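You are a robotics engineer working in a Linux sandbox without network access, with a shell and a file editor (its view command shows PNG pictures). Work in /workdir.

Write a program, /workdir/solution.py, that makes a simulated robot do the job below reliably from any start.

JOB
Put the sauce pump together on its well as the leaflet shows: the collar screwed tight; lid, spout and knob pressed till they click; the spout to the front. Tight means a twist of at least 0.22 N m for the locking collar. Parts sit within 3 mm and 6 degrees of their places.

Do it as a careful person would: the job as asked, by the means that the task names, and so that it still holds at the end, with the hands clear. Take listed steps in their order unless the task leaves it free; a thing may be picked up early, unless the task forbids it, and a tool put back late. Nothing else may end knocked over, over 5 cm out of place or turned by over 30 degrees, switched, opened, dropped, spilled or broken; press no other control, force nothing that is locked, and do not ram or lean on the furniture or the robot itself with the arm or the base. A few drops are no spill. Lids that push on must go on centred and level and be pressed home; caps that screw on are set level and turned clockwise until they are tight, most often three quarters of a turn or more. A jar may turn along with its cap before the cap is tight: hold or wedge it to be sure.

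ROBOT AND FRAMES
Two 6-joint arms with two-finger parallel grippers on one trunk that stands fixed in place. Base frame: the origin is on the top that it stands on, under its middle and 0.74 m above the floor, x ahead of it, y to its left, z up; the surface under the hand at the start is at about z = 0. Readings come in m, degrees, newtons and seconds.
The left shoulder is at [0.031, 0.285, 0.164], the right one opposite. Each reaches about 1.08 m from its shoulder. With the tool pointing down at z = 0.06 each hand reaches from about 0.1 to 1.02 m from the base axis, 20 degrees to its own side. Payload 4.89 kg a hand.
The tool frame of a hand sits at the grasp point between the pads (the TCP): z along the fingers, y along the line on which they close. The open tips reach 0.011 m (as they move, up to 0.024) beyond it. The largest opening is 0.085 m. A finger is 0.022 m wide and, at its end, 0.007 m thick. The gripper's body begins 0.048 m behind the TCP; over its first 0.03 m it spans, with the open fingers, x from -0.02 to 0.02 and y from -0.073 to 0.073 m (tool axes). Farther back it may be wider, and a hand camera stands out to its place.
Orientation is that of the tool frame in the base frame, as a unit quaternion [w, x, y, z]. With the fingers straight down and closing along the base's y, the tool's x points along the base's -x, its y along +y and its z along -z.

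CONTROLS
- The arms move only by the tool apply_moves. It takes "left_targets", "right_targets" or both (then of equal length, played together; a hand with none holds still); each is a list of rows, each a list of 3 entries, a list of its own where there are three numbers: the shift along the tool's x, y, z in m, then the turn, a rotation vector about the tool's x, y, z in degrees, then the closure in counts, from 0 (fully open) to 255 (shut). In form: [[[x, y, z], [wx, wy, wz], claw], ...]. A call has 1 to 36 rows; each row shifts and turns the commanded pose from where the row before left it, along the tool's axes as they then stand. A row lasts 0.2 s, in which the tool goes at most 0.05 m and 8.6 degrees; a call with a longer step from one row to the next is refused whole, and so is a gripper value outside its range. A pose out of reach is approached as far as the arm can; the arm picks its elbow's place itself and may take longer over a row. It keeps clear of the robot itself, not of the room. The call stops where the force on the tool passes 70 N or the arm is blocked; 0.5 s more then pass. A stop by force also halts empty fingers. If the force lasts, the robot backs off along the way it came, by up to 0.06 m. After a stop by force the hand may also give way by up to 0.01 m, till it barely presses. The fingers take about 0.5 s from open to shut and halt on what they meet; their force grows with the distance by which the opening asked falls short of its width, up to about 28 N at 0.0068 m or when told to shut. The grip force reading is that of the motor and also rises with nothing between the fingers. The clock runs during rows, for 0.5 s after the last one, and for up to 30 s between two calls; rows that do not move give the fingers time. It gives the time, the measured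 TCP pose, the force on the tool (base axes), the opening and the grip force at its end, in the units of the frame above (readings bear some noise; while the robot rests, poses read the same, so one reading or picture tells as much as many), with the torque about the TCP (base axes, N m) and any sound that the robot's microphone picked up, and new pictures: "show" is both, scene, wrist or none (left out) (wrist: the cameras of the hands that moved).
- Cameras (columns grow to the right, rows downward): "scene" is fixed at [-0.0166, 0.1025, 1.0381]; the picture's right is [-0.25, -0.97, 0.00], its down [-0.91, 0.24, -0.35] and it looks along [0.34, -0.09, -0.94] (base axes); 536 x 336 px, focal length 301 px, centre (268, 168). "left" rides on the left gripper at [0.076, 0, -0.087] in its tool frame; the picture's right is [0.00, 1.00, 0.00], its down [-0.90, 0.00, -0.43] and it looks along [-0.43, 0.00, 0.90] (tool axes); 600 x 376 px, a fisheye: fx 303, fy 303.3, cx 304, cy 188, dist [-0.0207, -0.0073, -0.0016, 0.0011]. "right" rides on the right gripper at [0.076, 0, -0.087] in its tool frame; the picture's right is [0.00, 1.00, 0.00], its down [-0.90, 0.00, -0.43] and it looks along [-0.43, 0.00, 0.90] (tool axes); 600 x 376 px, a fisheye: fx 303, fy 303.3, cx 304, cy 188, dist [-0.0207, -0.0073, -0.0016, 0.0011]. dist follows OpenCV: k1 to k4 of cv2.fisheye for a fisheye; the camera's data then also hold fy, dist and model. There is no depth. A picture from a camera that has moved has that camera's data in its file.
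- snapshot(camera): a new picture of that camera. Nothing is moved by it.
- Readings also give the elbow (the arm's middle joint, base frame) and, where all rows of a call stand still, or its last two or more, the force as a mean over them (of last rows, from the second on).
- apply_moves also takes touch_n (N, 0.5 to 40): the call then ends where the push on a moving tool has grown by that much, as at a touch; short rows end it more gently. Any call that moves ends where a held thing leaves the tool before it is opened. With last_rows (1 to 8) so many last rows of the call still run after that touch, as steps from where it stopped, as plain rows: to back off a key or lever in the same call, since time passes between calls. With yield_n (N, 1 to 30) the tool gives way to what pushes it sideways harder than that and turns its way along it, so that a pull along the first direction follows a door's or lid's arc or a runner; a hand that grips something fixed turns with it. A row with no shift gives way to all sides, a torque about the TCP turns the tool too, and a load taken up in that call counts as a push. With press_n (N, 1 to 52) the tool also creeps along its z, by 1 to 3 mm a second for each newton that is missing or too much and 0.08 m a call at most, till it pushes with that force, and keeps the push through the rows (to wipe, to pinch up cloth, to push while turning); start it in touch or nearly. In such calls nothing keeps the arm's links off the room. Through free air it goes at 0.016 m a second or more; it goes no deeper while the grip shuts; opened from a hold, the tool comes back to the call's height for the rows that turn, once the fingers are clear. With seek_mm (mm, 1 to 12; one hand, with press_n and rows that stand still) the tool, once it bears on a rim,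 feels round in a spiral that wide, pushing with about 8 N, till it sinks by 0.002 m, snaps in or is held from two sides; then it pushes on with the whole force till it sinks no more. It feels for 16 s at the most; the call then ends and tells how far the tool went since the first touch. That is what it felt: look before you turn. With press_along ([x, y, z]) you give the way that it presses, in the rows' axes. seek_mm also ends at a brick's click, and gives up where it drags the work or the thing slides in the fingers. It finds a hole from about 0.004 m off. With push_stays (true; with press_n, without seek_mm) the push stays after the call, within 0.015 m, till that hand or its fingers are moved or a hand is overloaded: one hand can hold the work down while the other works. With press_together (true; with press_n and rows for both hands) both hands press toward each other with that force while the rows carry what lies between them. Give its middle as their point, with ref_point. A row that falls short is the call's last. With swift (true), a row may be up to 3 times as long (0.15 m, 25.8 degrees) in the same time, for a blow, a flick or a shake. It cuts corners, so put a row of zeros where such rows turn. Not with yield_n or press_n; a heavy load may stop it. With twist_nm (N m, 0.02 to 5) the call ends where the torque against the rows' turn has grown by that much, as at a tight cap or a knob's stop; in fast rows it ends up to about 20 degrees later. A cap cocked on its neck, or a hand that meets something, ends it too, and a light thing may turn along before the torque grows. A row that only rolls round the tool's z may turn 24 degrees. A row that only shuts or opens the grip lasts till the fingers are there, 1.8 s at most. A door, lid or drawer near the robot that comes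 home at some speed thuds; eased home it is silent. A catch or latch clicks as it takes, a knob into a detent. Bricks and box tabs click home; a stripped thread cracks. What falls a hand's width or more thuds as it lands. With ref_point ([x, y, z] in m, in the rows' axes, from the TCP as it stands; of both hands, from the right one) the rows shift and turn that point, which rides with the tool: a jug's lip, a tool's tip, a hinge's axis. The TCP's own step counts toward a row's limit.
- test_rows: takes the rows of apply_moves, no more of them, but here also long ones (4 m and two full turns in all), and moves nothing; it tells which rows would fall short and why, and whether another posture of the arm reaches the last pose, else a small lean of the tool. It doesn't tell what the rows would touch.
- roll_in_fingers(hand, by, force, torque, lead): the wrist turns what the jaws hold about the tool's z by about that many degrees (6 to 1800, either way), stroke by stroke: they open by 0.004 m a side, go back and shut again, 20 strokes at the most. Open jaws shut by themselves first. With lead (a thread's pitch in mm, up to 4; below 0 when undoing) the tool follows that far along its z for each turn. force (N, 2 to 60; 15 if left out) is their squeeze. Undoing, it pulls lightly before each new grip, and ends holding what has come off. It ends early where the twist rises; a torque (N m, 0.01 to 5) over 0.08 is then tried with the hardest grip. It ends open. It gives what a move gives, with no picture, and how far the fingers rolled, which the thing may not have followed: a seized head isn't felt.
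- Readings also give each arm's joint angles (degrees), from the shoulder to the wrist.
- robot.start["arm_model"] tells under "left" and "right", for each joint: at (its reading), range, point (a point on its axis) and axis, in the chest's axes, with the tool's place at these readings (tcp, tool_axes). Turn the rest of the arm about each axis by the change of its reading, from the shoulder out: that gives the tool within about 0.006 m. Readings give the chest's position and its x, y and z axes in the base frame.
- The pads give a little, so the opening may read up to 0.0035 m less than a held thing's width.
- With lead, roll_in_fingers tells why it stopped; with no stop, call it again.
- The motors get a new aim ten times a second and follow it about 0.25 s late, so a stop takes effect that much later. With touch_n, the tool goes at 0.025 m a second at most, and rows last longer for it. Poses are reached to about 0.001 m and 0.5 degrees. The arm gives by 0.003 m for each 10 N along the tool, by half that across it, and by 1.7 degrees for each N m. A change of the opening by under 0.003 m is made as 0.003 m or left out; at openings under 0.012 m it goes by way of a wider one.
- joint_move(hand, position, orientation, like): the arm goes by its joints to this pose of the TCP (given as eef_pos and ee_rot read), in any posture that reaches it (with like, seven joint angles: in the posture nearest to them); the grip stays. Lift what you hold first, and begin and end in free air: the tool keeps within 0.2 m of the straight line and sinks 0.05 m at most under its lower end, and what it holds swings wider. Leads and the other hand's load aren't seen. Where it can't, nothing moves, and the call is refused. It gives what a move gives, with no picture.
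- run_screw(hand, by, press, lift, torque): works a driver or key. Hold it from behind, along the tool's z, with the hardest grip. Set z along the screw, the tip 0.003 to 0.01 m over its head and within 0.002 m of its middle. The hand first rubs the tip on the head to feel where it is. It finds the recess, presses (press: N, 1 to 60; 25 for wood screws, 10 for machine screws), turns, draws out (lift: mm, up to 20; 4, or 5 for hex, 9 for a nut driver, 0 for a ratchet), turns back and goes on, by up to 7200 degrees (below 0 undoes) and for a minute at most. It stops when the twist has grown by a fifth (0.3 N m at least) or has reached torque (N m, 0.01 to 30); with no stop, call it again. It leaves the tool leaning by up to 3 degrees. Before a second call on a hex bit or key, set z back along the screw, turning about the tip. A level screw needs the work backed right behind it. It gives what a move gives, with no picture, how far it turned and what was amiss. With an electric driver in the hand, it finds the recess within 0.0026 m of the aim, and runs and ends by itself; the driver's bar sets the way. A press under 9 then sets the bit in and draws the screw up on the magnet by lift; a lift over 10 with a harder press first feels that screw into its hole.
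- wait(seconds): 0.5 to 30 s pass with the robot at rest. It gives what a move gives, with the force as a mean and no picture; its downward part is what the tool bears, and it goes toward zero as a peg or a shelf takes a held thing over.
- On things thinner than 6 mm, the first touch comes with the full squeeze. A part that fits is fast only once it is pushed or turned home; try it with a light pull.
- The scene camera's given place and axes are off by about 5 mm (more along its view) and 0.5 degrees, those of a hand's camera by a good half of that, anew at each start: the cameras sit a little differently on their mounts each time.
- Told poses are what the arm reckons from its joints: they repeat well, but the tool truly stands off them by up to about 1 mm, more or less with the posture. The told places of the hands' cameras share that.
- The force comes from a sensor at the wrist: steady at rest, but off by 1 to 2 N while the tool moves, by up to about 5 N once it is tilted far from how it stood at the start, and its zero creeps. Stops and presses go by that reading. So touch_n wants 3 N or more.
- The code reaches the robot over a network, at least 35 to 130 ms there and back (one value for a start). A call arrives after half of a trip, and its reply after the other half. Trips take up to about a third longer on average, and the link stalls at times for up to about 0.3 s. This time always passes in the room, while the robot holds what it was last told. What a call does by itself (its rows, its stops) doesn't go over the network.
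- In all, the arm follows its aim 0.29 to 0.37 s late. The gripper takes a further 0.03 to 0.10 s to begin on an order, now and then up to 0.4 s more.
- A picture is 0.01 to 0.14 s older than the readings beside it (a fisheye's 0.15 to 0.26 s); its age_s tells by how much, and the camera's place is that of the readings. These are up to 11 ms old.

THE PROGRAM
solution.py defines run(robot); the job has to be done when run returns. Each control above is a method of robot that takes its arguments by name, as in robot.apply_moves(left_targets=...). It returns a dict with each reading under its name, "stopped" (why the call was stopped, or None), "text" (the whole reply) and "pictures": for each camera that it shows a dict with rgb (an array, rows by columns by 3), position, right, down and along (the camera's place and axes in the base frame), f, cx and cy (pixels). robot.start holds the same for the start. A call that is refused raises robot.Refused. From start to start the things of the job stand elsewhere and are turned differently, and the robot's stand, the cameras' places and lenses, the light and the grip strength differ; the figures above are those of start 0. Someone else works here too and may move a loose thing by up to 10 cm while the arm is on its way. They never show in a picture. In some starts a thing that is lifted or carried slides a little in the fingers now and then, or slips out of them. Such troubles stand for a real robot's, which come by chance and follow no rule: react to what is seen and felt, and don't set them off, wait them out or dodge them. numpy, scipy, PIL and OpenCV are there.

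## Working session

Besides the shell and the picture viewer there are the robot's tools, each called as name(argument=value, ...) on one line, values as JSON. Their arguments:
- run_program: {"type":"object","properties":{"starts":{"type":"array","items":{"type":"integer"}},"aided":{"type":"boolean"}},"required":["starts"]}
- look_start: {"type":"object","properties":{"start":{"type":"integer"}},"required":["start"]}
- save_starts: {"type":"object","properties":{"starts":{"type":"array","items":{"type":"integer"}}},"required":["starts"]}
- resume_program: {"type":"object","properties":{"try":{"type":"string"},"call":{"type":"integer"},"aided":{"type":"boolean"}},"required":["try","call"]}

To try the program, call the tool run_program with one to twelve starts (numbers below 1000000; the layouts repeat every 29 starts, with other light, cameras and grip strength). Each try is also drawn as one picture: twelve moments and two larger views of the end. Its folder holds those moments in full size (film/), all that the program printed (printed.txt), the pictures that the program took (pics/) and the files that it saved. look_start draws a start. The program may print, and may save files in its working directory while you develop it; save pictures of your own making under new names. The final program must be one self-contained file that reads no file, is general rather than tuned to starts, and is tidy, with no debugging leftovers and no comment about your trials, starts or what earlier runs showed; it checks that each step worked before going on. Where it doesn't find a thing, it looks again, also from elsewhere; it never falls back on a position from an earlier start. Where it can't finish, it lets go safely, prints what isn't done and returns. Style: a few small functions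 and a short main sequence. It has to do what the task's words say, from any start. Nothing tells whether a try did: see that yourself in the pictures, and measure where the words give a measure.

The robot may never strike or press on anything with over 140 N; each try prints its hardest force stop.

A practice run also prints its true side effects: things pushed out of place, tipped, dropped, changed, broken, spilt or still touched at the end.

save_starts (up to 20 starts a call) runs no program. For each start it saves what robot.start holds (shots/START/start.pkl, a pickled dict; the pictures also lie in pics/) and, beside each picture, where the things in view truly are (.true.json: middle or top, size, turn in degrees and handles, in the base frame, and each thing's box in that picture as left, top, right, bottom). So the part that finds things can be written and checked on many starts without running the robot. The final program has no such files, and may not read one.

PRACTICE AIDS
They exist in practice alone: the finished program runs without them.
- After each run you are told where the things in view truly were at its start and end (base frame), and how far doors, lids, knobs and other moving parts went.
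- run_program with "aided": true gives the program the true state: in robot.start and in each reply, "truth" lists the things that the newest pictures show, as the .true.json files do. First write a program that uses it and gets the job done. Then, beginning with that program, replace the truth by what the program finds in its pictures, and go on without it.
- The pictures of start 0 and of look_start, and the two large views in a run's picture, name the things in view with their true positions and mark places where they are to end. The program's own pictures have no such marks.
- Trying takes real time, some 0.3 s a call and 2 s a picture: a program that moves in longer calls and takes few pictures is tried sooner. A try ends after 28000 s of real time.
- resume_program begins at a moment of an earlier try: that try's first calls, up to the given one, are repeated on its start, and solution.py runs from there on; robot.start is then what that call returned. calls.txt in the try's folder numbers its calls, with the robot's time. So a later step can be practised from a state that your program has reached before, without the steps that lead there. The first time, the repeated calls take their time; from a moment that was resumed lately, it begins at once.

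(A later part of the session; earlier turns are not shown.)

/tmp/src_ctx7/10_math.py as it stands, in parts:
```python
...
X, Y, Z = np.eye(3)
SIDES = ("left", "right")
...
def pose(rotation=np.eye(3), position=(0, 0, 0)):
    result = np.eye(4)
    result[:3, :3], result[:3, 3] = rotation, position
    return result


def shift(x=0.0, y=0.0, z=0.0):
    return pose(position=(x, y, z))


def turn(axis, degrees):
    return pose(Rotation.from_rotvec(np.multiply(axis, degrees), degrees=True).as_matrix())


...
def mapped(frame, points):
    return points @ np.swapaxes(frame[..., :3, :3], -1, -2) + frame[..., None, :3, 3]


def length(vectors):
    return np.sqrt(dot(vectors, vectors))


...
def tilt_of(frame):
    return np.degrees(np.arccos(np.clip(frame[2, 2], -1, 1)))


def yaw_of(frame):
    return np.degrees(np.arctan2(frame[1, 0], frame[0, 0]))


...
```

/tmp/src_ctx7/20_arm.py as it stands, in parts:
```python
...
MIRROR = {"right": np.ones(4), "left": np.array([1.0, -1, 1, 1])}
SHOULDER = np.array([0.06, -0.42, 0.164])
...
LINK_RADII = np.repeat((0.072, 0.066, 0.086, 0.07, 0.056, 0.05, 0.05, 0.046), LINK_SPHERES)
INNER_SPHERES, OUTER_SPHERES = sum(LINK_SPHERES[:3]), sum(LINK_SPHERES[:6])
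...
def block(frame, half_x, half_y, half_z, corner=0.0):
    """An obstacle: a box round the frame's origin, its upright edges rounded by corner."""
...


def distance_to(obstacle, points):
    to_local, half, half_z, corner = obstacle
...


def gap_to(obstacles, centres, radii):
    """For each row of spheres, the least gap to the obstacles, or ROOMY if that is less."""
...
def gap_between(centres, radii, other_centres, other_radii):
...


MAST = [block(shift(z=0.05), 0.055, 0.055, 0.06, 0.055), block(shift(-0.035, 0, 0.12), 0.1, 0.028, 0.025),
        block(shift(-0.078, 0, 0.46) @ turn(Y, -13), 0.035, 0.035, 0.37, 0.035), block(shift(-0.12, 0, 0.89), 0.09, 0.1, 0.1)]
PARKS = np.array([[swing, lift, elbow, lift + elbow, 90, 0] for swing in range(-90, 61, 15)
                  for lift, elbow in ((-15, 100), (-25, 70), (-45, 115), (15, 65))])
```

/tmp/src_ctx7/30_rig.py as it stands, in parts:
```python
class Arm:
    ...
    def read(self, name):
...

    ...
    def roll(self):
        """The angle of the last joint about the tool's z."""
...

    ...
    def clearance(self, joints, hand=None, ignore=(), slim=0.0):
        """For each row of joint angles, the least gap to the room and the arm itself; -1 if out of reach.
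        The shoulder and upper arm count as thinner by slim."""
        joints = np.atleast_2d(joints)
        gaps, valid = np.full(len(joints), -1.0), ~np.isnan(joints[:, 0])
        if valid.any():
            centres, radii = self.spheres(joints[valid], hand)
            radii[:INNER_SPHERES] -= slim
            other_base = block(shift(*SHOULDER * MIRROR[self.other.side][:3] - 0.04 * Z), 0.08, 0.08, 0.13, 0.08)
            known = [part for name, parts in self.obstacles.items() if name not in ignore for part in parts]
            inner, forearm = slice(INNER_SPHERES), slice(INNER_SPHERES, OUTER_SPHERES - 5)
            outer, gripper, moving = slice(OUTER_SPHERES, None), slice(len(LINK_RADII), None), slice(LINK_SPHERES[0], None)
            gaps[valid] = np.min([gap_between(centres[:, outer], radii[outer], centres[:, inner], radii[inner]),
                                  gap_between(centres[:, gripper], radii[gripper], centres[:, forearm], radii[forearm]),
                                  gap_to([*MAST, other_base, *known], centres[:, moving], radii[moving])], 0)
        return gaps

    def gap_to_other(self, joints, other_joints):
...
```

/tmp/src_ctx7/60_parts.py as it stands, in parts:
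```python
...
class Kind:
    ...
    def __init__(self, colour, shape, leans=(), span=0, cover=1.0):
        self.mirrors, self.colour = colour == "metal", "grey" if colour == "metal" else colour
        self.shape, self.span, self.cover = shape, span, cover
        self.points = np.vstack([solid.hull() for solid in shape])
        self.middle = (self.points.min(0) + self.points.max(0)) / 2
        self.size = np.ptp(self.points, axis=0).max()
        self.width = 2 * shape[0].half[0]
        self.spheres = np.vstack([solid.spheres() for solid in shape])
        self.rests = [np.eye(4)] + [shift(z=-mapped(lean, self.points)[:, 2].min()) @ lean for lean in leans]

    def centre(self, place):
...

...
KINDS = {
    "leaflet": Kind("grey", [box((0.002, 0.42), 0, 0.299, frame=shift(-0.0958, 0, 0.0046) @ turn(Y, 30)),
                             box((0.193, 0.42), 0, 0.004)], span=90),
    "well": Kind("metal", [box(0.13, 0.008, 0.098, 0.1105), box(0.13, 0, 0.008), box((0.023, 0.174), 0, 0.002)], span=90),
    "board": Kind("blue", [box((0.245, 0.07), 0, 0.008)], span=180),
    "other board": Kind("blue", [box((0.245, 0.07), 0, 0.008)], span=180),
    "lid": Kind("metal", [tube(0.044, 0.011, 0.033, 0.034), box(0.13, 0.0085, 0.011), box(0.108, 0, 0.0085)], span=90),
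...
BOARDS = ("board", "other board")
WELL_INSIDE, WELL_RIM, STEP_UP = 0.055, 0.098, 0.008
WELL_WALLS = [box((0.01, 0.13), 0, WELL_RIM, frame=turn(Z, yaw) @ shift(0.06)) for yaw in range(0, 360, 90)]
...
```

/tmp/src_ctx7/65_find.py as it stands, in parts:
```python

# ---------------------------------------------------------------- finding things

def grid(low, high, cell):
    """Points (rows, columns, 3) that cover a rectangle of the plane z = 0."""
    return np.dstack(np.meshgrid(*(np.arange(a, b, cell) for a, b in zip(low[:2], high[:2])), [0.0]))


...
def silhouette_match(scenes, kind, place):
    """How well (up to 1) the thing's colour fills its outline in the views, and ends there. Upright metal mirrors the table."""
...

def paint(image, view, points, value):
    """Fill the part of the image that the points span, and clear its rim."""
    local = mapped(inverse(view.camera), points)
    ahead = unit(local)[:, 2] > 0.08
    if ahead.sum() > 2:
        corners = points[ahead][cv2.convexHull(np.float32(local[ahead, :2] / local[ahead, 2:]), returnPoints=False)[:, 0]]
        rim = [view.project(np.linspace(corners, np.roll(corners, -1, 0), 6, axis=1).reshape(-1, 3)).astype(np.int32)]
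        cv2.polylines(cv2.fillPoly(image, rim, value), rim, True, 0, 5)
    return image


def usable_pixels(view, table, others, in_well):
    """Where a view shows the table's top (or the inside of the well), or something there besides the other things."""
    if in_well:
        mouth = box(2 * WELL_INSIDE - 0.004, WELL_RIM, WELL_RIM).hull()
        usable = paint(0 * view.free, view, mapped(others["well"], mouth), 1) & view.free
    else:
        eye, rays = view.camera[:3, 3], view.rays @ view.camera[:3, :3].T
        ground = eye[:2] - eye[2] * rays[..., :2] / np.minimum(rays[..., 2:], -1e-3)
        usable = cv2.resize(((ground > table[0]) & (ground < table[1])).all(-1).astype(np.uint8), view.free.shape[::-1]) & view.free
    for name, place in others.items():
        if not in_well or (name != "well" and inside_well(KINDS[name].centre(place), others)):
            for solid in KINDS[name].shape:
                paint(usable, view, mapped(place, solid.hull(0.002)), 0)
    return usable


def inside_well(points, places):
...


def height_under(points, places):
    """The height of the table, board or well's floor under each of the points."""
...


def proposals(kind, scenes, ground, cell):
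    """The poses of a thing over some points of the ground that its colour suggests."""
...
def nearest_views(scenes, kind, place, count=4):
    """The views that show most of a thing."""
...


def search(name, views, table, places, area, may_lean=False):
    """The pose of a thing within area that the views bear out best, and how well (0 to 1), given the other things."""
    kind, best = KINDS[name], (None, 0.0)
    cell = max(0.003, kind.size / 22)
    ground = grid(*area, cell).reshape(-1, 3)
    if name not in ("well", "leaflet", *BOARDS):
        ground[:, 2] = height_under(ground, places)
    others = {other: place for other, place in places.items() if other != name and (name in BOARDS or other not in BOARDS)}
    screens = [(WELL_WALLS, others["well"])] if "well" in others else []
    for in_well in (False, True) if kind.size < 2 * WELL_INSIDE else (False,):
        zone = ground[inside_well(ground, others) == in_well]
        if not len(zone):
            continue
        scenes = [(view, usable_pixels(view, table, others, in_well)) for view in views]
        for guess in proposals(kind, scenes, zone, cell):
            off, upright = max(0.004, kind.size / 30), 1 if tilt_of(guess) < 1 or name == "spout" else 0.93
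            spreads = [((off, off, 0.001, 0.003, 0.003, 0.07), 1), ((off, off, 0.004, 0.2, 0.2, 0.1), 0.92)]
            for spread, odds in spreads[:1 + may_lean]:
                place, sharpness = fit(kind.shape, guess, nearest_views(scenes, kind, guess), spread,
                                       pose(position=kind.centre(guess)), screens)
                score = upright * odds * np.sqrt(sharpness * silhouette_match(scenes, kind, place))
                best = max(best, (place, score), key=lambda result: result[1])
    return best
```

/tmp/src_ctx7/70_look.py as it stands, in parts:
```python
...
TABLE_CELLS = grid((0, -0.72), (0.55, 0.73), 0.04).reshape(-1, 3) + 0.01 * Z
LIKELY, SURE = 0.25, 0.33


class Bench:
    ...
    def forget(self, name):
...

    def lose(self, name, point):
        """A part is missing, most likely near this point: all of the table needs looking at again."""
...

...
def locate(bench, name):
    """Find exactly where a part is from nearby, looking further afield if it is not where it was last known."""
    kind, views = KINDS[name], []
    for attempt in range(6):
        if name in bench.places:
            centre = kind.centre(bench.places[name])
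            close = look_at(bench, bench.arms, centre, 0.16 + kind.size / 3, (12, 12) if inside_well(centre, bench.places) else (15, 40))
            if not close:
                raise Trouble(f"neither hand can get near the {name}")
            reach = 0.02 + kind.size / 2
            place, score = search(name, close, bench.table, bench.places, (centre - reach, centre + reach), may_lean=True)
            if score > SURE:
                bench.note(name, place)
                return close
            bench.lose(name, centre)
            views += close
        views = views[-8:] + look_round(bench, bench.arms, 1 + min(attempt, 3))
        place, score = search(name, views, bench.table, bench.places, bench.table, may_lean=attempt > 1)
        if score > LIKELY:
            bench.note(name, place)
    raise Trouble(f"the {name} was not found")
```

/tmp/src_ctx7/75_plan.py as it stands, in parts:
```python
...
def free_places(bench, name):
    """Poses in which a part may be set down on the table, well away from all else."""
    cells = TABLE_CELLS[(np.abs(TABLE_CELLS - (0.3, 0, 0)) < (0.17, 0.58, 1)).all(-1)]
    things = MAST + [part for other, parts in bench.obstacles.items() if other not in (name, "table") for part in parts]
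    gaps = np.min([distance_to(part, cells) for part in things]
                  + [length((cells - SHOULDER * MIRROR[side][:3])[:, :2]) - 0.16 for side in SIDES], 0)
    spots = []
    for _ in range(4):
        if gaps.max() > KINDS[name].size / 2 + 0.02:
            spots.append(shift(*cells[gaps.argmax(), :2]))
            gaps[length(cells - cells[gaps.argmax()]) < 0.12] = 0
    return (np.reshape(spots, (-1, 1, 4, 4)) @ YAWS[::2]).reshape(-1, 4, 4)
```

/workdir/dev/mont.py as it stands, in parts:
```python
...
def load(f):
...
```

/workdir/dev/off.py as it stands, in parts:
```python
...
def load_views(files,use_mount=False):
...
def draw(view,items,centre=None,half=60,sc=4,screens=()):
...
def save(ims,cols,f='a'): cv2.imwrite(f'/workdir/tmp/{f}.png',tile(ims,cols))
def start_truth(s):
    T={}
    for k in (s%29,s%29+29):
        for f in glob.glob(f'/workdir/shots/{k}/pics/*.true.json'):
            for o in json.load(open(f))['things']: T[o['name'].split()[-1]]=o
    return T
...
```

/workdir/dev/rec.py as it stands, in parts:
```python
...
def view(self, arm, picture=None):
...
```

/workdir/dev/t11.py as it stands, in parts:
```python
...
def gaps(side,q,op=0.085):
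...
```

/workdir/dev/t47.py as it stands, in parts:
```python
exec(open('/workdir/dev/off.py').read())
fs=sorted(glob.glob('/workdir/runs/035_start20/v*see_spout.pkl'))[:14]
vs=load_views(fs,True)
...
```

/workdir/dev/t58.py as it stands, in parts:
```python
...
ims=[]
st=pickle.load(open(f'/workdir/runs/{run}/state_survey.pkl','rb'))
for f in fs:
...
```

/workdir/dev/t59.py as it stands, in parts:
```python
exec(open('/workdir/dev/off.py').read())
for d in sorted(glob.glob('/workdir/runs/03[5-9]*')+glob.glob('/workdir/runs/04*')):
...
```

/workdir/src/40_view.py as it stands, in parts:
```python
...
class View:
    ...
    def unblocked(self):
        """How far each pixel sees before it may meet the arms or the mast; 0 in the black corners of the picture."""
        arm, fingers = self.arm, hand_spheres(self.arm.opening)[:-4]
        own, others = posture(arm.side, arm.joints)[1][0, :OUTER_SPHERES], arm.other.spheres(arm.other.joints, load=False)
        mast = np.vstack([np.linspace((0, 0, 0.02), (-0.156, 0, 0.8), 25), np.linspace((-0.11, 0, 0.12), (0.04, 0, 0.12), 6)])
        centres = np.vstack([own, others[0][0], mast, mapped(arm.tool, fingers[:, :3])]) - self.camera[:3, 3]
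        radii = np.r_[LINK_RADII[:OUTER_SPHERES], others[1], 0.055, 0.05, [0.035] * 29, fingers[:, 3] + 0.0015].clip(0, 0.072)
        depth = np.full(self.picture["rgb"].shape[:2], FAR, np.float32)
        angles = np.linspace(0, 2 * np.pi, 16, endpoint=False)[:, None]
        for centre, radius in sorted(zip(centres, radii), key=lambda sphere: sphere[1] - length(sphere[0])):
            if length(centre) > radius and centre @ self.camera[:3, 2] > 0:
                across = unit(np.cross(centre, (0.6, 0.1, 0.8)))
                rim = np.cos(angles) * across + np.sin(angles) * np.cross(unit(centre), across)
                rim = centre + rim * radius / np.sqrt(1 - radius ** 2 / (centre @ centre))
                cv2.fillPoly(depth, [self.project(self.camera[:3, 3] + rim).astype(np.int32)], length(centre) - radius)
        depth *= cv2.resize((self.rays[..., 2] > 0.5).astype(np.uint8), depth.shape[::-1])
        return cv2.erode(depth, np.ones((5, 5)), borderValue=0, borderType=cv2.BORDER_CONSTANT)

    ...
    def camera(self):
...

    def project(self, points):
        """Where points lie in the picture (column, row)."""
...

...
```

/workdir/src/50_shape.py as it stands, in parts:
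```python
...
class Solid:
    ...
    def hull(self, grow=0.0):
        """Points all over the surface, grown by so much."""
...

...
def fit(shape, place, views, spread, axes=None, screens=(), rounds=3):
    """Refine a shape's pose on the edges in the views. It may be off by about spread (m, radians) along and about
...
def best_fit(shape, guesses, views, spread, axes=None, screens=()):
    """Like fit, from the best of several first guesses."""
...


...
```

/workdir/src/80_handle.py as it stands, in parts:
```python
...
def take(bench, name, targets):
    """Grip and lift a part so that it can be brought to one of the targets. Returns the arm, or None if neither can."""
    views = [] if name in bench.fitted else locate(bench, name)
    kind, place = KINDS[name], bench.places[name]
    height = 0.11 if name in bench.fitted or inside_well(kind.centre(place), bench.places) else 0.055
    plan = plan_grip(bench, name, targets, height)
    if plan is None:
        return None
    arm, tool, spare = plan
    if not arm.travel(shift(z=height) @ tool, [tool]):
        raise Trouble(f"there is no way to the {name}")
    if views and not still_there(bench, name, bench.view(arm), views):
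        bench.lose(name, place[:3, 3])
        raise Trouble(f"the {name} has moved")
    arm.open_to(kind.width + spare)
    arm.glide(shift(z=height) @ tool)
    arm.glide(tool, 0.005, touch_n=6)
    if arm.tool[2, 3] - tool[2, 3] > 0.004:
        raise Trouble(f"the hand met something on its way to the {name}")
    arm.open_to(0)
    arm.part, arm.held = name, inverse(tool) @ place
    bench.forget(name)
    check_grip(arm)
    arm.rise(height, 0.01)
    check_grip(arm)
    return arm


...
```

View /workdir/tmp/a.png

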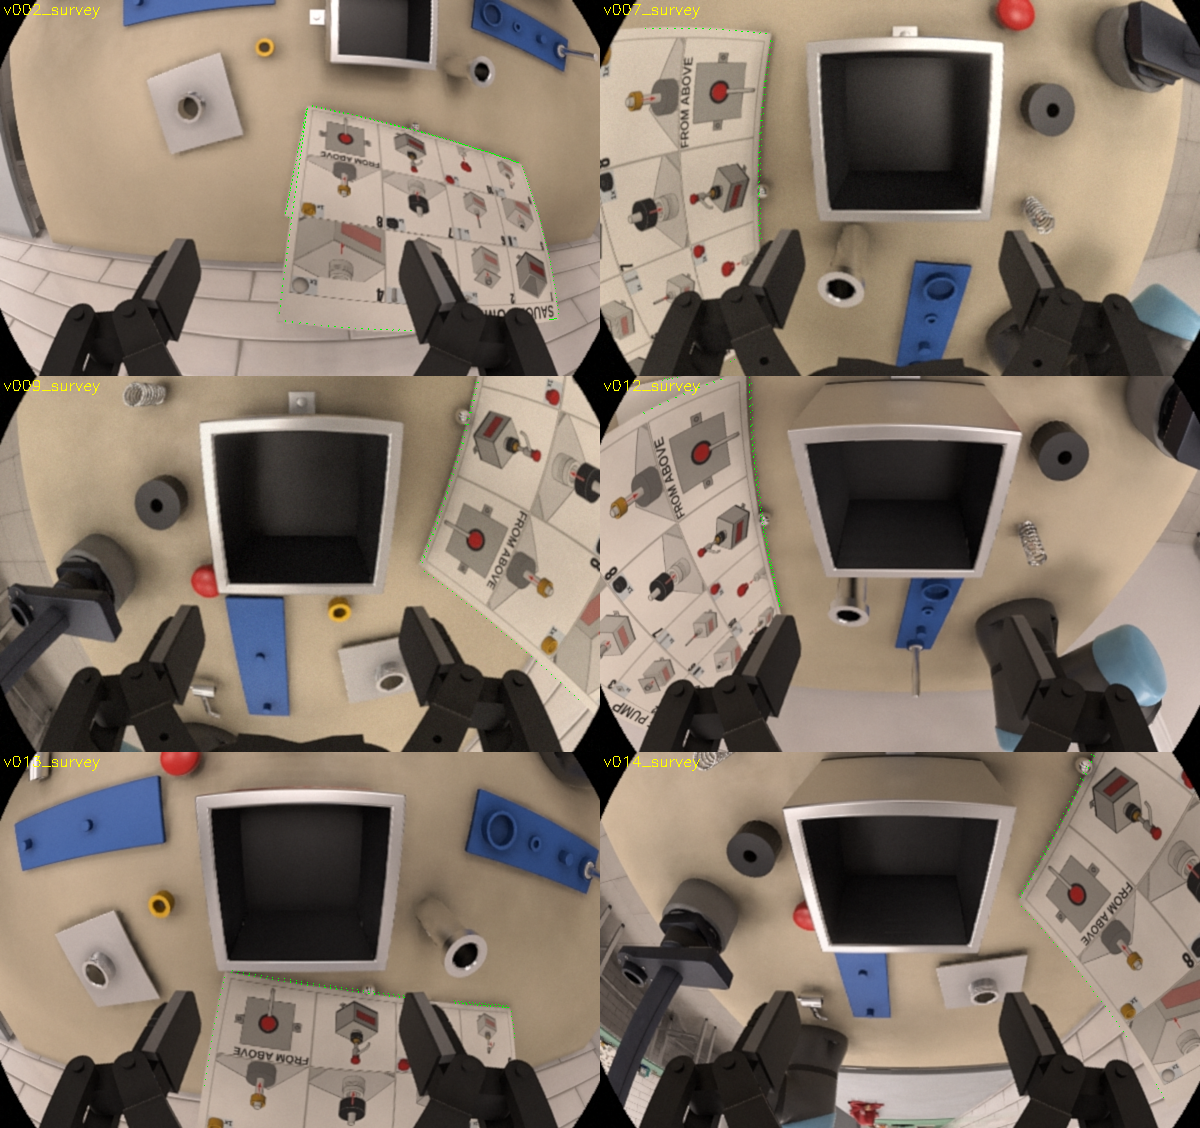

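```bash
cd /workdir; cat > dev/t60.py <<'E'
exec(open('/workdir/dev/off.py').read())
run=sys.argv[1]; name=sys.argv[2]
st=pickle.load(open(f'/workdir/runs/{run}/state_survey.pkl','rb'))
V=load_views(sorted(glob.glob(f'/workdir/runs/{run}/v*_survey.pkl')),False)
for v in V: 
    m=st['arms'][SIDES.index(v.arm.side)]; v.arm.mount,v.arm.offset=m[:2]
k=KINDS[name]; P=st['places'][name]
scenes=[(v,usable_pixels(v,st['table'],{},False)) for v in V]
ground=grid(*st['table'],k.size/22).reshape(-1,3)
print(st['table'],P[:3,3])
for g in proposals(k,scenes,ground,k.size/22):
    N=nearest_views(scenes,k,g); off=k.size/30
    p,sh=fit(k.shape,g,N,(off,off,0.001,0.003,0.003,0.07),pose(position=k.centre(g)))
    print(g[:3,3],yaw_of(g),'->',p[:3,3],sh,silhouette_match(scenes,k,p),[v.name[:4] for v in N])
N=nearest_views(scenes,k,P,6)
save([draw(v,[(k.shape,P)],None,sc=1) for v in N],2)
E
python3 dev/t60.py 042_start124 leaflet
```

```text
[[-0.065 -0.59 ]
 [ 0.73   0.895]] [0.6018 0.1894 0.0017]
[0.613  0.2108 0.    ] 7.499999999999999 -> [0.6018 0.1894 0.0017] 0.4045533265966598 0.6843763453194819 ['v001', 'v009', 'v010', 'v013']
[0.613  0.2872 0.    ] 7.499999999999999 -> [0.595  0.2855 0.0017] 0.3801961291712953 0.5893873268177852 ['v001', 'v010', 'v009', 'v013']
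[0.551  0.3514 0.    ] 29.999999999999996 -> [ 0.5674  0.3437 -0.0006] 0.11038203497931823 0.3232281071002861 ['v001', 'v009', 'v016', 'v010']
```

View /workdir/tmp/a.png

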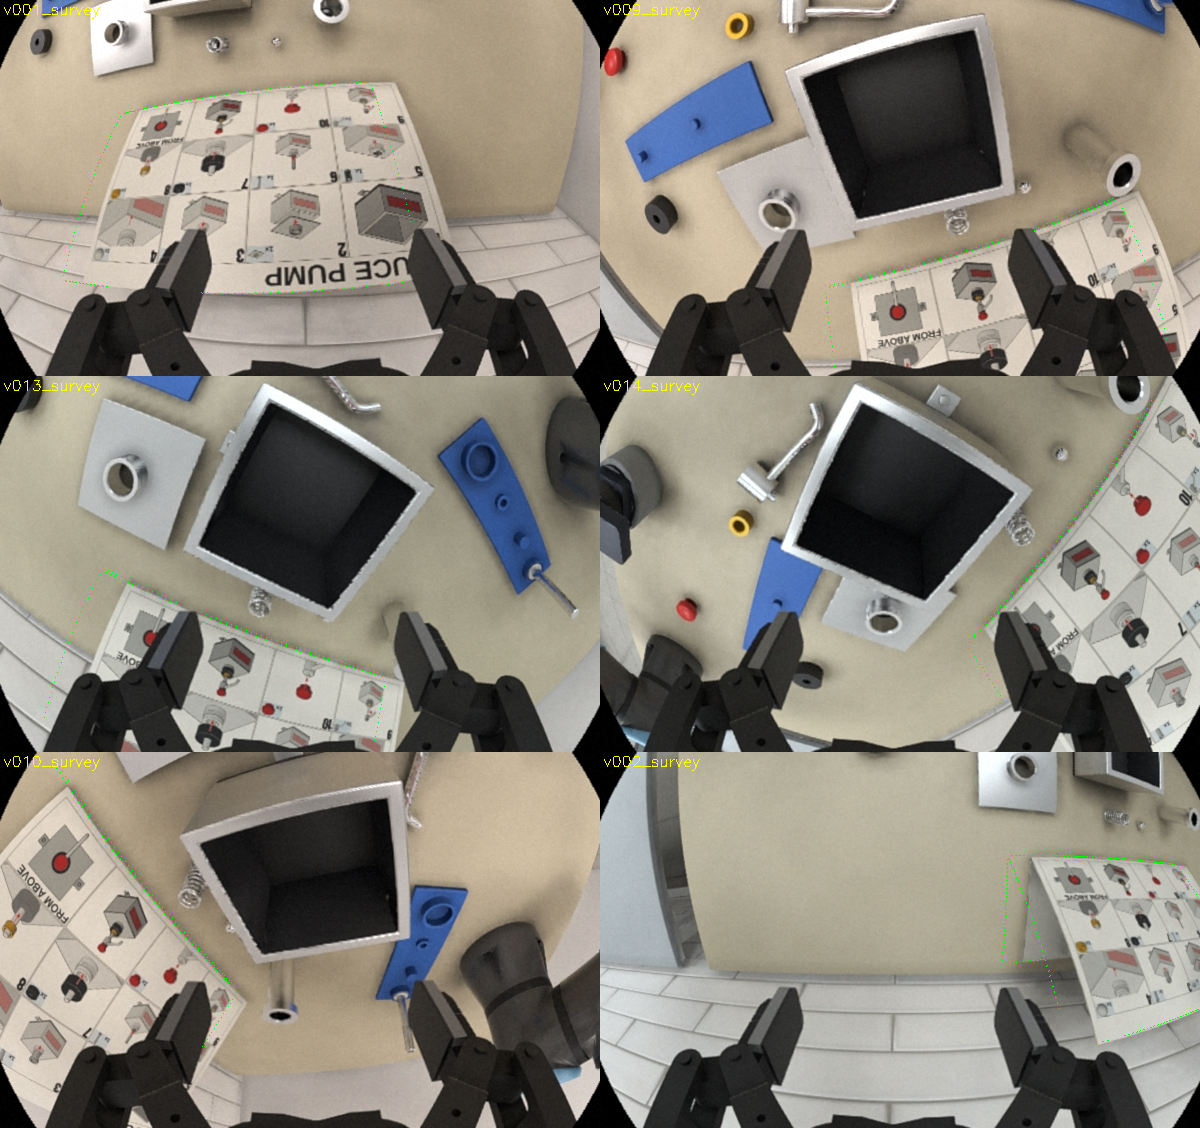

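```bash
cd /workdir; python3 - <<'E'
p='src/20_arm.py'; s=open(p).read()
s=s.replace('''PARKS = np.array(''','''FEET = {side: block(shift(*SHOULDER * MIRROR[side][:3] - 0.04 * Z), 0.08, 0.08, 0.13, 0.08) for side in SIDES}
PARKS = np.array(''')
open(p,'w').write(s)
p='src/30_rig.py'; s=open(p).read()
s=s.replace('''            other_base = block(shift(*SHOULDER * MIRROR[self.other.side][:3] - 0.04 * Z), 0.08, 0.08, 0.13, 0.08)
''','')
s=s.replace('''            gaps[valid] = np.min([gap_between(centres[:, outer], radii[outer], centres[:, inner], radii[inner]),
                                  gap_between(centres[:, gripper], radii[gripper], centres[:, forearm], radii[forearm]),
                                  gap_to([*MAST, other_base, *known], centres[:, moving], radii[moving])], 0)
''','''            gaps[valid] = np.min([gap_between(centres[:, outer], radii[outer], centres[:, inner], radii[inner]),
                                  gap_between(centres[:, gripper], radii[gripper], centres[:, forearm], radii[forearm]),
                                  gap_to([*MAST, FEET[self.other.side], *known], centres[:, moving], radii[moving]),
                                  (centres[..., 2] - radii)[:, INNER_SPHERES:len(LINK_RADII)].min(1) - 0.02], 0)
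''')
s=s.replace('''        The shoulder and upper arm count as thinner by slim."""''','''        The outer links have to keep 0.02 m over the table. The shoulder and upper arm count as thinner by slim."""''')
open(p,'w').write(s)
p='src/75_plan.py'; s=open(p).read()
s=s.replace('''    gaps = np.min([distance_to(part, cells) for part in things]
                  + [length((cells - SHOULDER * MIRROR[side][:3])[:, :2]) - 0.16 for side in SIDES], 0)
''','''    gaps = np.min([distance_to(part, cells) for part in things] + [distance_to(foot, cells) - 0.08 for foot in FEET.values()], 0)
''')
open(p,'w').write(s)
p='src/65_find.py'; s=open(p).read()
s=s.replace('''def paint(image, view, points, value):
    """Fill the part of the image that the points span, and clear its rim."""''','''def paint(image, view, points, value, rim=5):
    """Fill the part of the image that the points span, and clear a rim of so many pixels."""''')
s=s.replace('''        rim = [view.project(np.linspace(corners, np.roll(corners, -1, 0), 6, axis=1).reshape(-1, 3)).astype(np.int32)]
        cv2.polylines(cv2.fillPoly(image, rim, value), rim, True, 0, 5)''','''        outline = [view.project(np.linspace(corners, np.roll(corners, -1, 0), 6, axis=1).reshape(-1, 3)).astype(np.int32)]
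        cv2.polylines(cv2.fillPoly(image, outline, value), outline, True, 0, rim)''')
s=s.replace('''def usable_pixels(view, table, others, in_well):
    """Where a view shows the table's top (or the inside of the well), or something there besides the other things."""''','''def usable_pixels(view, table, others, in_well, snug):
    """Where a view shows the table's top (or the inside of the well) and none of the other things, with a margin unless snug."""''')
s=s.replace('''                paint(usable, view, mapped(place, solid.hull(0.002)), 0)''','''                paint(usable, view, mapped(place, solid.hull(0 if snug else 0.002)), 0, 1 if snug else 5)''')
s=s.replace('''def search(name, views, table, places, area, may_lean=False):
    """The pose of a thing within area that the views bear out best, and how well (0 to 1), given the other things."""''','''def search(name, views, table, places, area, may_lean=False, snug=False):
    """The pose of a thing within area that the views bear out best, and how well (0 to 1), given the other things."""''')
s=s.replace('''    ground = grid(*area, cell).reshape(-1, 3)
    if name not in''','''    ground = grid(*area, cell).reshape(-1, 3)
    ground = ground[np.min([distance_to(foot, ground) for foot in (MAST[0], *FEET.values())], 0) > 0]
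    if name not in''')
s=s.replace("usable_pixels(view, table, others, in_well)) for view in views]","usable_pixels(view, table, others, in_well, snug)) for view in views]")
s=s.replace('''                place, sharpness = fit(kind.shape, guess, nearest_views(scenes, kind, guess), spread,
                                       pose(position=kind.centre(guess)), screens)
''','''                given = nearest_views(scenes, kind, guess), spread, pose(position=kind.centre(guess)), screens
                place, sharpness = fit(kind.shape, guess, *given)
                if kind.size > 0.2:
                    place, sharpness = best_fit(kind.shape, [place @ shift(*by * kind.lengthwise) for by in (0, -1, 1, -2, 2)], *given)
''')
open(p,'w').write(s)
p='src/60_parts.py'; s=open(p).read()
s=s.replace('''        self.width = 2 * shape[0].half[0]
''','''        self.lengthwise = np.eye(3)[np.ptp(self.points, axis=0).argmax()] * self.size / 20
        self.width = 2 * shape[0].half[0]
''')
open(p,'w').write(s)
E
cat > dev/t61.py <<'E'
# leaflet+boards from recorded surveys vs truth
exec(open('/workdir/dev/off.py').read())
runs=sorted(glob.glob('/workdir/runs/03[57]*')+glob.glob('/workdir/runs/04[02]*'))[int(sys.argv[1])::2]
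for d in runs:
    st=pickle.load(open(d+'/state_survey.pkl','rb')); s=int(d.split('start')[1])
    V=load_views(sorted(glob.glob(d+'/v*_survey.pkl')))
    for v in V: v.arm.mount,v.arm.offset=st['arms'][SIDES.index(v.arm.side)][:2]
    TT=[o for k in (s%29,s%29+29) for f in glob.glob(f'/workdir/shots/{k}/pics/*.true.json') for o in json.load(open(f))['things']]
    found={}; row=[]; t=time.time()
    for name in ('leaflet','well','board','other board'):
        P,sc=search(name,V,st['table'],found,st['table']); found[name]=P
        C=[np.array(o['centre'][:2]) for o in TT if name.split()[-1] in o['name'].split()[-1]]
        if C: row.append(f"{name} {sc:.2f} new {min(1000*length(c-P[:2,3]) for c in C):.0f} old {min(1000*length(c-st['places'][name][:2,3]) for c in C):.0f}")
    print(d[-12:],' | '.join(row),round(time.time()-t),flush=True)
E
python3 dev/t61.py 0 > tmp/o1 2>&1 & python3 dev/t61.py 1 > tmp/o2 2>&1; wait; cat tmp/o1 tmp/o2
```

```text
/035_start10 leaflet 0.58 new 3 old 3 | board 0.77 new 2 old 2 | other board 0.78 new 4 old 4 12
/035_start15 leaflet 0.60 new 2 old 2 12
/035_start17 leaflet 0.59 new 0 old 0 | board 0.85 new 2 old 2 | other board 0.79 new 478 old 478 13
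s/035_start2 leaflet 0.63 new 2 old 2 14
s/035_start4 leaflet 0.62 new 1 old 1 | board 0.85 new 2 old 0 | other board 0.82 new 521 old 521 14
/037_start63 leaflet 0.56 new 4 old 4 | board 0.80 new 545 old 545 | other board 0.76 new 2 old 2 15
/037_start74 leaflet 0.62 new 1 old 1 12
/037_start79 leaflet 0.65 new 1 old 1 11
/037_start81 leaflet 0.63 new 1 old 1 | board 0.84 new 478 old 478 | other board 0.81 new 1 old 2 11
/040_start60 leaflet 0.64 new 0 old 0 13
/040_start83 leaflet 0.64 new 1 old 1 | board 0.84 new 1 old 1 | other board 0.77 new 3 old 3 10
/040_start85 leaflet 0.59 new 2 old 2 | board 0.73 new 2 old 2 | other board 0.68 new 551 old 552 10
/040_start87 leaflet 0.63 new 2 old 1 | board 0.85 new 500 old 501 | other board 0.80 new 3 old 3 14
042_start118 leaflet 0.66 new 1 old 1 15
042_start122 leaflet 0.62 new 4 old 2 | board 0.80 new 1 old 1 | other board 0.76 new 0 old 0 13
042_start124 leaflet 0.65 new 2 old 42 | board 0.82 new 1 old 1 | other board 0.82 new 486 old 486 14
042_start126 leaflet 0.63 new 2 old 2 | board 0.80 new 2 old 2 | other board 0.79 new 6 old 6 6
/035_start14 leaflet 0.67 new 1 old 1 12
/035_start16 leaflet 0.64 new 1 old 1 12
/035_start18 leaflet 0.65 new 2 old 2 | board 0.84 new 1 old 1 | other board 0.79 new 528 old 528 13
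/035_start20 leaflet 0.55 new 1 old 1 | board 0.82 new 2 old 2 | other board 0.80 new 1 old 1 13
/037_start61 leaflet 0.63 new 1 old 1 | board 0.85 new 2 old 2 | other board 0.79 new 433 old 433 14
/037_start72 leaflet 0.64 new 3 old 2 15
/037_start77 leaflet 0.64 new 3 old 2 13
/037_start80 leaflet 0.62 new 3 old 3 13
040_start103 leaflet 0.61 new 4 old 4 13
/040_start82 leaflet 0.65 new 3 old 3 | board 0.80 new 3 old 3 | other board 0.78 new 490 old 489 12
/040_start84 leaflet 0.61 new 1 old 2 | board 0.80 new 2 old 3 | other board 0.79 new 2 old 3 11
/040_start86 leaflet 0.65 new 1 old 1 | board 0.84 new 1 old 0 | other board 0.81 new 4 old 4 14
042_start117 leaflet 0.58 new 1 old 1 | board 0.85 new 1 old 1 | other board 0.79 new 1 old 1 13
042_start120 leaflet 0.60 new 0 old 0 | board 0.84 new 2 old 2 | other board 0.79 new 521 old 521 12
042_start123 leaflet 0.65 new 0 old 0 | board 0.83 new 2 old 2 | other board 0.82 new 2 old 2 10
042_start125 leaflet 0.63 new 1 old 0 | board 0.85 new 1 old 2 | other board 0.75 new 3 old 3 14
```

```bash
cd /workdir; cat > dev/t62.py <<'E'
# false positives with snug masks
exec(open('/workdir/dev/off.py').read())
runs=sorted(glob.glob('/workdir/runs/037*')+glob.glob('/workdir/runs/04[02]*'))[int(sys.argv[1])::2]
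for d in runs:
    st=pickle.load(open(d+'/state_survey.pkl','rb')); s=int(d.split('start')[1])
    V=load_views(sorted(glob.glob(d+'/v*_survey.pkl')))
    for v in V: v.arm.mount,v.arm.offset=st['arms'][SIDES.index(v.arm.side)][:2]
    row=[]; t=time.time()
    for name in ('ball','spring'):
        P=dict(st['places']); 
        true=[search(name,V,st['table'],P,st['table'],snug=sn) for sn in (False,True)]
        if name in P: KINDS['ghost']=KINDS[name]; P['ghost']=P.pop(name)
        false=[search(name,V,st['table'],P,st['table'],snug=sn) for sn in (False,True)]
        row.append(f"{name} true {true[0][1]:.2f} {true[1][1]:.2f} false "+' '.join(f"{sc:.2f}@{(T[:2,3]*1000).round() if T is not None else None}" for T,sc in false))
    print(d[-12:],' | '.join(row),round(time.time()-t),flush=True)
E
timeout 560 python3 dev/t62.py 0 > tmp/o1 2>&1 & timeout 560 python3 dev/t62.py 1 > tmp/o2 2>&1; wait; cat tmp/o1 tmp/o2
```

```text
/037_start61 ball true 0.47 0.47 false 0.22@[281. 203.] 0.22@[259. 663.] | spring true 0.66 0.66 false 0.13@[258. 222.] 0.25@[379.   0.] 32
/037_start72 ball true 0.50 0.50 false 0.17@[277.  96.] 0.24@[ 323. -224.] | spring true 0.65 0.65 false 0.15@[129. 415.] 0.31@[ 366. -229.] 27
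/037_start77 ball true 0.51 0.49 false 0.18@[123. 379.] 0.20@[ 412. -238.] | spring true 0.63 0.63 false 0.20@[111. 373.] 0.37@[445. 167.] 25
/037_start80 ball true 0.47 0.47 false 0.22@[276.  96.] 0.23@[ 463. -164.] | spring true 0.56 0.56 false 0.17@[117. 374.] 0.15@[101. 363.] 29
040_start103 ball true 0.48 0.48 false 0.23@[ 225. -153.] 0.33@[ 253. -121.] | spring true 0.65 0.65 false 0.20@[ 127. -420.] 0.20@[ 127. -420.] 29
/040_start82 ball true 0.41 0.41 false 0.20@[227. 102.] 0.25@[385. -95.] | spring true 0.65 0.65 false 0.31@[ 49. 351.] 0.31@[ 49. 351.] 30
/040_start84 ball true 0.32 0.47 false 0.19@[271. 194.] 0.40@[ 196. -178.] | spring true 0.50 0.51 false 0.13@[ 105. -363.] 0.27@[ 151. -259.] 29
/040_start86 ball true 0.50 0.50 false 0.22@[279.  -1.] 0.33@[ 46. -30.] | spring true 0.65 0.65 false 0.28@[ 53. 353.] 0.28@[ 53. 353.] 35
042_start117 ball true 0.52 0.51 false 0.22@[129. 394.] 0.26@[303. 229.] | spring true 0.47 0.46 false 0.27@[134. 417.] 0.27@[134. 417.] 29
042_start120 ball true 0.53 0.53 false 0.20@[285. -96.] 0.30@[ 168. -122.] | spring true 0.66 0.66 false 0.18@[ 121. -380.] 0.24@[ 491. -207.] 25
042_start123 ball true 0.54 0.54 false 0.23@[ 634. -109.] 0.24@[455. -83.] | spring true 0.63 0.63 false 0.21@[127. 404.] 0.18@[ 371. -145.] 29
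042_start125 ball true 0.46 0.46 false 0.24@[ 710. -266.] 0.27@[163. 197.] | spring true 0.46 0.46 false 0.14@[ 711. -302.] 0.14@[ 711. -302.] 13
/037_start63 ball true 0.53 0.58 false 0.17@[224.  96.] 0.31@[141. 257.] | spring true 0.57 0.57 false 0.09@[208.  79.] 0.33@[142. 268.] 33
/037_start74 ball true 0.49 0.49 false 0.39@[ 54. -11.] 0.39@[ 54. -11.] | spring true 0.65 0.65 false 0.31@[52.  2.] 0.31@[52.  2.] 28
/037_start79 ball true 0.51 0.51 false 0.18@[280. -46.] 0.31@[ 334. -216.] | spring true 0.58 0.58 false 0.15@[110. 374.] 0.43@[441. 172.] 26
/037_start81 ball true 0.60 0.60 false 0.22@[ 278. -104.] 0.22@[ 278. -104.] | spring true 0.64 0.63 false 0.29@[ 35. 349.] 0.29@[ 35. 349.] 26
/040_start60 ball true 0.46 0.46 false 0.21@[274.  46.] 0.21@[274.  46.] | spring true 0.62 0.62 false 0.22@[ 64. 346.] 0.22@[ 64. 346.] 26
/040_start83 ball true 0.54 0.51 false 0.21@[279. 104.] 0.29@[129.  98.] | spring true 0.54 0.54 false 0.30@[ 88. 352.] 0.30@[ 88. 352.] 29
/040_start85 ball true 0.46 0.41 false 0.21@[111. 365.] 0.25@[ 121. -105.] | spring true 0.59 0.59 false 0.16@[115. 376.] 0.28@[ 369. -122.] 26
/040_start87 ball true 0.59 0.59 false 0.21@[120. 379.] 0.24@[137.  22.] | spring true 0.67 0.67 false 0.25@[117. 369.] 0.24@[117. 369.] 21
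042_start118 ball true 0.56 0.56 false 0.22@[275.  46.] 0.22@[275.  46.] | spring true 0.60 0.60 false 0.14@[115. 380.] 0.14@[  80. -202.] 24
042_start122 ball true 0.48 0.47 false 0.23@[700. 491.] 0.23@[700. 491.] | spring true 0.65 0.65 false 0.33@[ 36. 347.] 0.33@[ 36. 347.] 31
042_start124 ball true 0.51 0.51 false 0.32@[495. 419.] 0.27@[492. 420.] | spring true 0.68 0.65 false 0.29@[503. 411.] 0.34@[491. 381.] 23
042_start126 ball true 0.20 0.56 false 0.20@[225. 147.] 0.56@[418. 177.] | spring true 0.63 0.63 false 0.29@[132. 404.] 0.29@[132. 404.] 29
```

```bash
cd /workdir; python3 - <<'E'
p='src/40_view.py'; s=open(p).read()
old=s[s.index("        mast = np.vstack([np.linspace((0, 0, 0.02)"):s.index("        depth = np.full(")]
new='''        mast = np.vstack([np.linspace((0, 0, 0.02), (-0.156, 0, 0.8), 25), np.linspace((-0.11, 0, 0.12), (0.04, 0, 0.12), 6)])
        feet = [(0, 0, 0), SHOULDER * (1, 1, 0), SHOULDER * (1, -1, 0)]
        centres = np.vstack([own, others[0][0], mast, mapped(arm.tool, fingers[:, :3]), feet]) - self.camera[:3, 3]
        radii = np.r_[LINK_RADII[:OUTER_SPHERES], others[1], 0.06, 0.05, [0.035] * 29, fingers[:, 3] + 0.0015].clip(0, 0.072)
        radii = np.r_[radii, 0.062, 0.08, 0.08]
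'''
s=s.replace(old,new)
open(p,'w').write(s)
p='src/65_find.py'; s=open(p).read()
s=s.replace('''    ground = ground[np.min([distance_to(foot, ground) for foot in (MAST[0], *FEET.values())], 0) > 0]
''','')
s=s.replace('''def search(name, views, table, places, area, may_lean=False, snug=False):
    """The pose of a thing within area that the views bear out best, and how well (0 to 1), given the other things."""''','''def search(name, views, table, places, area, may_lean=False):
    """The pose of a thing within area that the views bear out best, and how well (0 to 1), given the other things.
    If there is none to be sure of, the thing may stand snug against another."""''')
s=s.replace('''    for in_well in (False, True) if kind.size < 2 * WELL_INSIDE else (False,):
        zone = ground[inside_well(ground, others) == in_well]
        if not len(zone):
            continue
''','''    for in_well, snug in ((False, False), (True, False), (False, True)):
        zone = ground[inside_well(ground, others) == in_well]
        if not len(zone) or (in_well and kind.size > 2 * WELL_INSIDE) or (snug and best[1] > SURE):
            continue
''')
s=s.replace("score = upright * odds * np.sqrt(","score = upright * odds * (0.8 if snug else 1) * np.sqrt(")
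s=s.replace('''# ---------------------------------------------------------------- finding things

''','''# ---------------------------------------------------------------- finding things

LIKELY, SURE = 0.25, 0.33


''')
open(p,'w').write(s)
p='src/70_look.py'; s=open(p).read()
s=s.replace("LIKELY, SURE = 0.25, 0.33\n","")
s=s.replace('''            bench.lose(name, centre)
            views += close''','''            bench.forget(name) if attempt else bench.lose(name, centre)
            views += close''')
s=s.replace('''            bench.forget(name) if attempt else bench.lose(name, centre)
''','''            bench.forget(name)
            if attempt == 0:
                bench.lose(name, centre)
''')
open(p,'w').write(s)
E
sed -i 's/search(name,V,st\[.table.\],P,st\[.table.\],snug=sn) for sn in (False,True)/search(name,V,st["table"],P,st["table"]) for sn in (0,)/; s/ {true\[1\]\[1\]:.2f}//' dev/t62.py
timeout 560 python3 dev/t62.py 0 > tmp/o1 2>&1 & timeout 560 python3 dev/t62.py 1 > tmp/o2 2>&1; wait; cat tmp/o1 tmp/o2
```

```text
/037_start61 ball true 0.47 false 0.22@[281. 203.] | spring true 0.66 false 0.20@[379.   0.] 19
/037_start72 ball true 0.50 false 0.19@[ 323. -224.] | spring true 0.65 false 0.25@[ 366. -229.] 18
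/037_start77 ball true 0.51 false 0.16@[274.  97.] | spring true 0.64 false 0.29@[445. 167.] 16
/037_start80 ball true 0.47 false 0.22@[276.  96.] | spring true 0.57 false 0.21@[111. 266.] 17
040_start103 ball true 0.48 false 0.26@[ 252. -278.] | spring true 0.65 false 0.29@[280. -64.] 21
/040_start82 ball true 0.41 false 0.20@[227. 102.] | spring true 0.65 false 0.18@[ 10. -52.] 20
/040_start84 ball true 0.38 false 0.32@[ 196. -178.] | spring true 0.50 false 0.20@[ 151. -259.] 20
/040_start86 ball true 0.49 false 0.24@[293. 346.] | spring true 0.65 false 0.15@[ 53. -48.] 20
042_start117 ball true 0.52 false 0.22@[216. 488.] | spring true 0.47 false 0.18@[142. 166.] 17
042_start120 ball true 0.53 false 0.24@[ 168. -122.] | spring true 0.65 false 0.20@[ 491. -207.] 16
042_start123 ball true 0.54 false 0.23@[ 634. -109.] | spring true 0.63 false 0.18@[ 417. -108.] 16
042_start125 ball true 0.46 false 0.24@[277. 198.] | spring true 0.46 false 0.14@[ 711. -302.] 9
/037_start63 ball true 0.53 false 0.25@[141. 257.] | spring true 0.58 false 0.25@[142. 268.] 20
/037_start74 ball true 0.49 false 0.31@[ 59. -51.] | spring true 0.65 false 0.37@[ 52. -15.] 16
/037_start79 ball true 0.51 false 0.25@[ 334. -216.] | spring true 0.58 false 0.34@[441. 172.] 15
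/037_start81 ball true 0.60 false 0.22@[ 278. -104.] | spring true 0.64 false 0.26@[ 424. -223.] 18
/040_start60 ball true 0.46 false 0.21@[274.  46.] | spring true 0.62 false 0.11@[253.  31.] 17
/040_start83 ball true 0.54 false 0.29@[66. 34.] | spring true 0.54 false 0.13@[255. 113.] 18
/040_start85 ball true 0.46 false 0.20@[ 110. -180.] | spring true 0.59 false 0.23@[ 369. -122.] 16
/040_start87 ball true 0.59 false 0.19@[137.  22.] | spring true 0.67 false 0.19@[ 349. -192.] 16
042_start118 ball true 0.56 false 0.22@[275.  46.] | spring true 0.60 false 0.11@[  80. -202.] 16
042_start122 ball true 0.48 false 0.23@[700. 491.] | spring true 0.65 false 0.13@[701. 506.] 17
042_start124 ball true 0.51 false 0.32@[495. 419.] | spring true 0.68 false 0.29@[503. 411.] 15
042_start126 ball true 0.45 false 0.45@[418. 177.] | spring true 0.63 false 0.12@[205. 131.] 20
```

```bash
cd /workdir; cat > dev/t63.py <<'E'
exec(open('/workdir/dev/off.py').read())
d='/workdir/runs/035_start20'
st=pickle.load(open(d+'/state_survey.pkl','rb'))
V=load_views(sorted(glob.glob(d+'/v*.pkl'))[:30])
for v in V: v.arm.mount,v.arm.offset=st['arms'][SIDES.index(v.arm.side)][:2]
k=KINDS['spout']; P=dict(st['places']); P.pop('spout',0); scr=[(WELL_WALLS,P['well'])]
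N=[V[i-1] for i in (11,12,19,20,22,23,26,27)]
G=[]
for rest in k.rests[1:]:
  for yaw in (80,90,100,110):
    for dz in (0,0.005,0.01):
        g=turn(Z,yaw)@rest; c=k.centre(g); G.append(shift(0.32-c[0],0.208-c[1],dz)@g)
T,sh=best_fit(k.shape,G,N,(0.004,0.004,0.004,0.2,0.2,0.1),pose(position=(0.32,0.208,0.015)),scr)
print(T,sh,k.centre(T),'head',mapped(T,0.017*Z[None]),'tube end',mapped(T,np.array([[.084,0,.0265],[.096,0,.0075]])))
pickle.dump(T,open('/workdir/tmp/l20.pkl','wb'))
save([draw(v,[(k.shape,T)],(0.32,0.2,0.02),110,2,scr) for v in N],3)
for in_well in (False,True):
    scenes=[(v,usable_pixels(v,st['table'],{a:b for a,b in P.items() if a not in BOARDS},in_well,False)) for v in V[:18]]
    print(in_well,silhouette_match(scenes,k,T))
    ground=grid(*st['table'],k.size/22).reshape(-1,3); ground[:,2]=height_under(ground,P)
    for g in proposals(k,scenes,ground[inside_well(ground,P)==in_well],k.size/22): print('   ',k.centre(g),mapped(g,0.017*Z[None]),round(tilt_of(g)),round(yaw_of(g)))
E
python3 dev/t63.py
```

```text
[[-0.1281  0.2107  0.9691  0.3048]
 [ 0.9897  0.09    0.1112  0.1637]
 [-0.0638  0.9734 -0.22    0.0174]
 [ 0.      0.      0.      1.    ]] 0.36823727056157174 [0.3201 0.2085 0.0099] head [[0.3213 0.1656 0.0136]] tube end [[0.3197 0.2498 0.0062]
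 [0.2998 0.2596 0.0096]]
False 0.755541798889908
    [0.3455 0.1273 0.0215] [[0.3249 0.1648 0.017 ]] 0 -61
    [0.2833 0.1839 0.0215] [[0.3214 0.1643 0.017 ]] 0 153
    [0.3177 0.2091 0.0215] [[0.3232 0.1667 0.017 ]] 0 97
    [0.2972 0.1269 0.0098] [[0.3203 0.1629 0.0143]] 90 -117
    [0.2939 0.1292 0.0098] [[0.3193 0.1636 0.0143]] 90 -132
    [0.3151 0.1407 0.0098] [[0.291  0.1053 0.0143]] 90 50
    [0.3286 0.1574 0.0098] [[0.2999 0.1256 0.0143]] 90 42
True 0.4667278214029938
    [0.2844 0.2076 0.0295] [[0.3268 0.2135 0.025 ]] 0 -172
    [0.3253 0.2062 0.0295] [[0.3157 0.2479 0.025 ]] 0 -77
    [0.3553 0.1986 0.0295] [[0.3181 0.2197 0.025 ]] 0 -29
    [0.3251 0.2135 0.0178] [[0.3258 0.2562 0.0223]] 90 -85
    [0.2871 0.2048 0.0178] [[0.3278 0.2178 0.0223]] 90 -156
    [0.32   0.2115 0.0178] [[0.321  0.1687 0.0223]] 90 97
    [0.3074 0.2467 0.0178] [[0.288  0.2849 0.0223]] 90 -69
    [0.3197 0.2118 0.0178] [[0.3057 0.2522 0.0223]] 90 -77
    [0.2803 0.2106 0.0178] [[0.3102 0.2412 0.0223]] 90 -140
```

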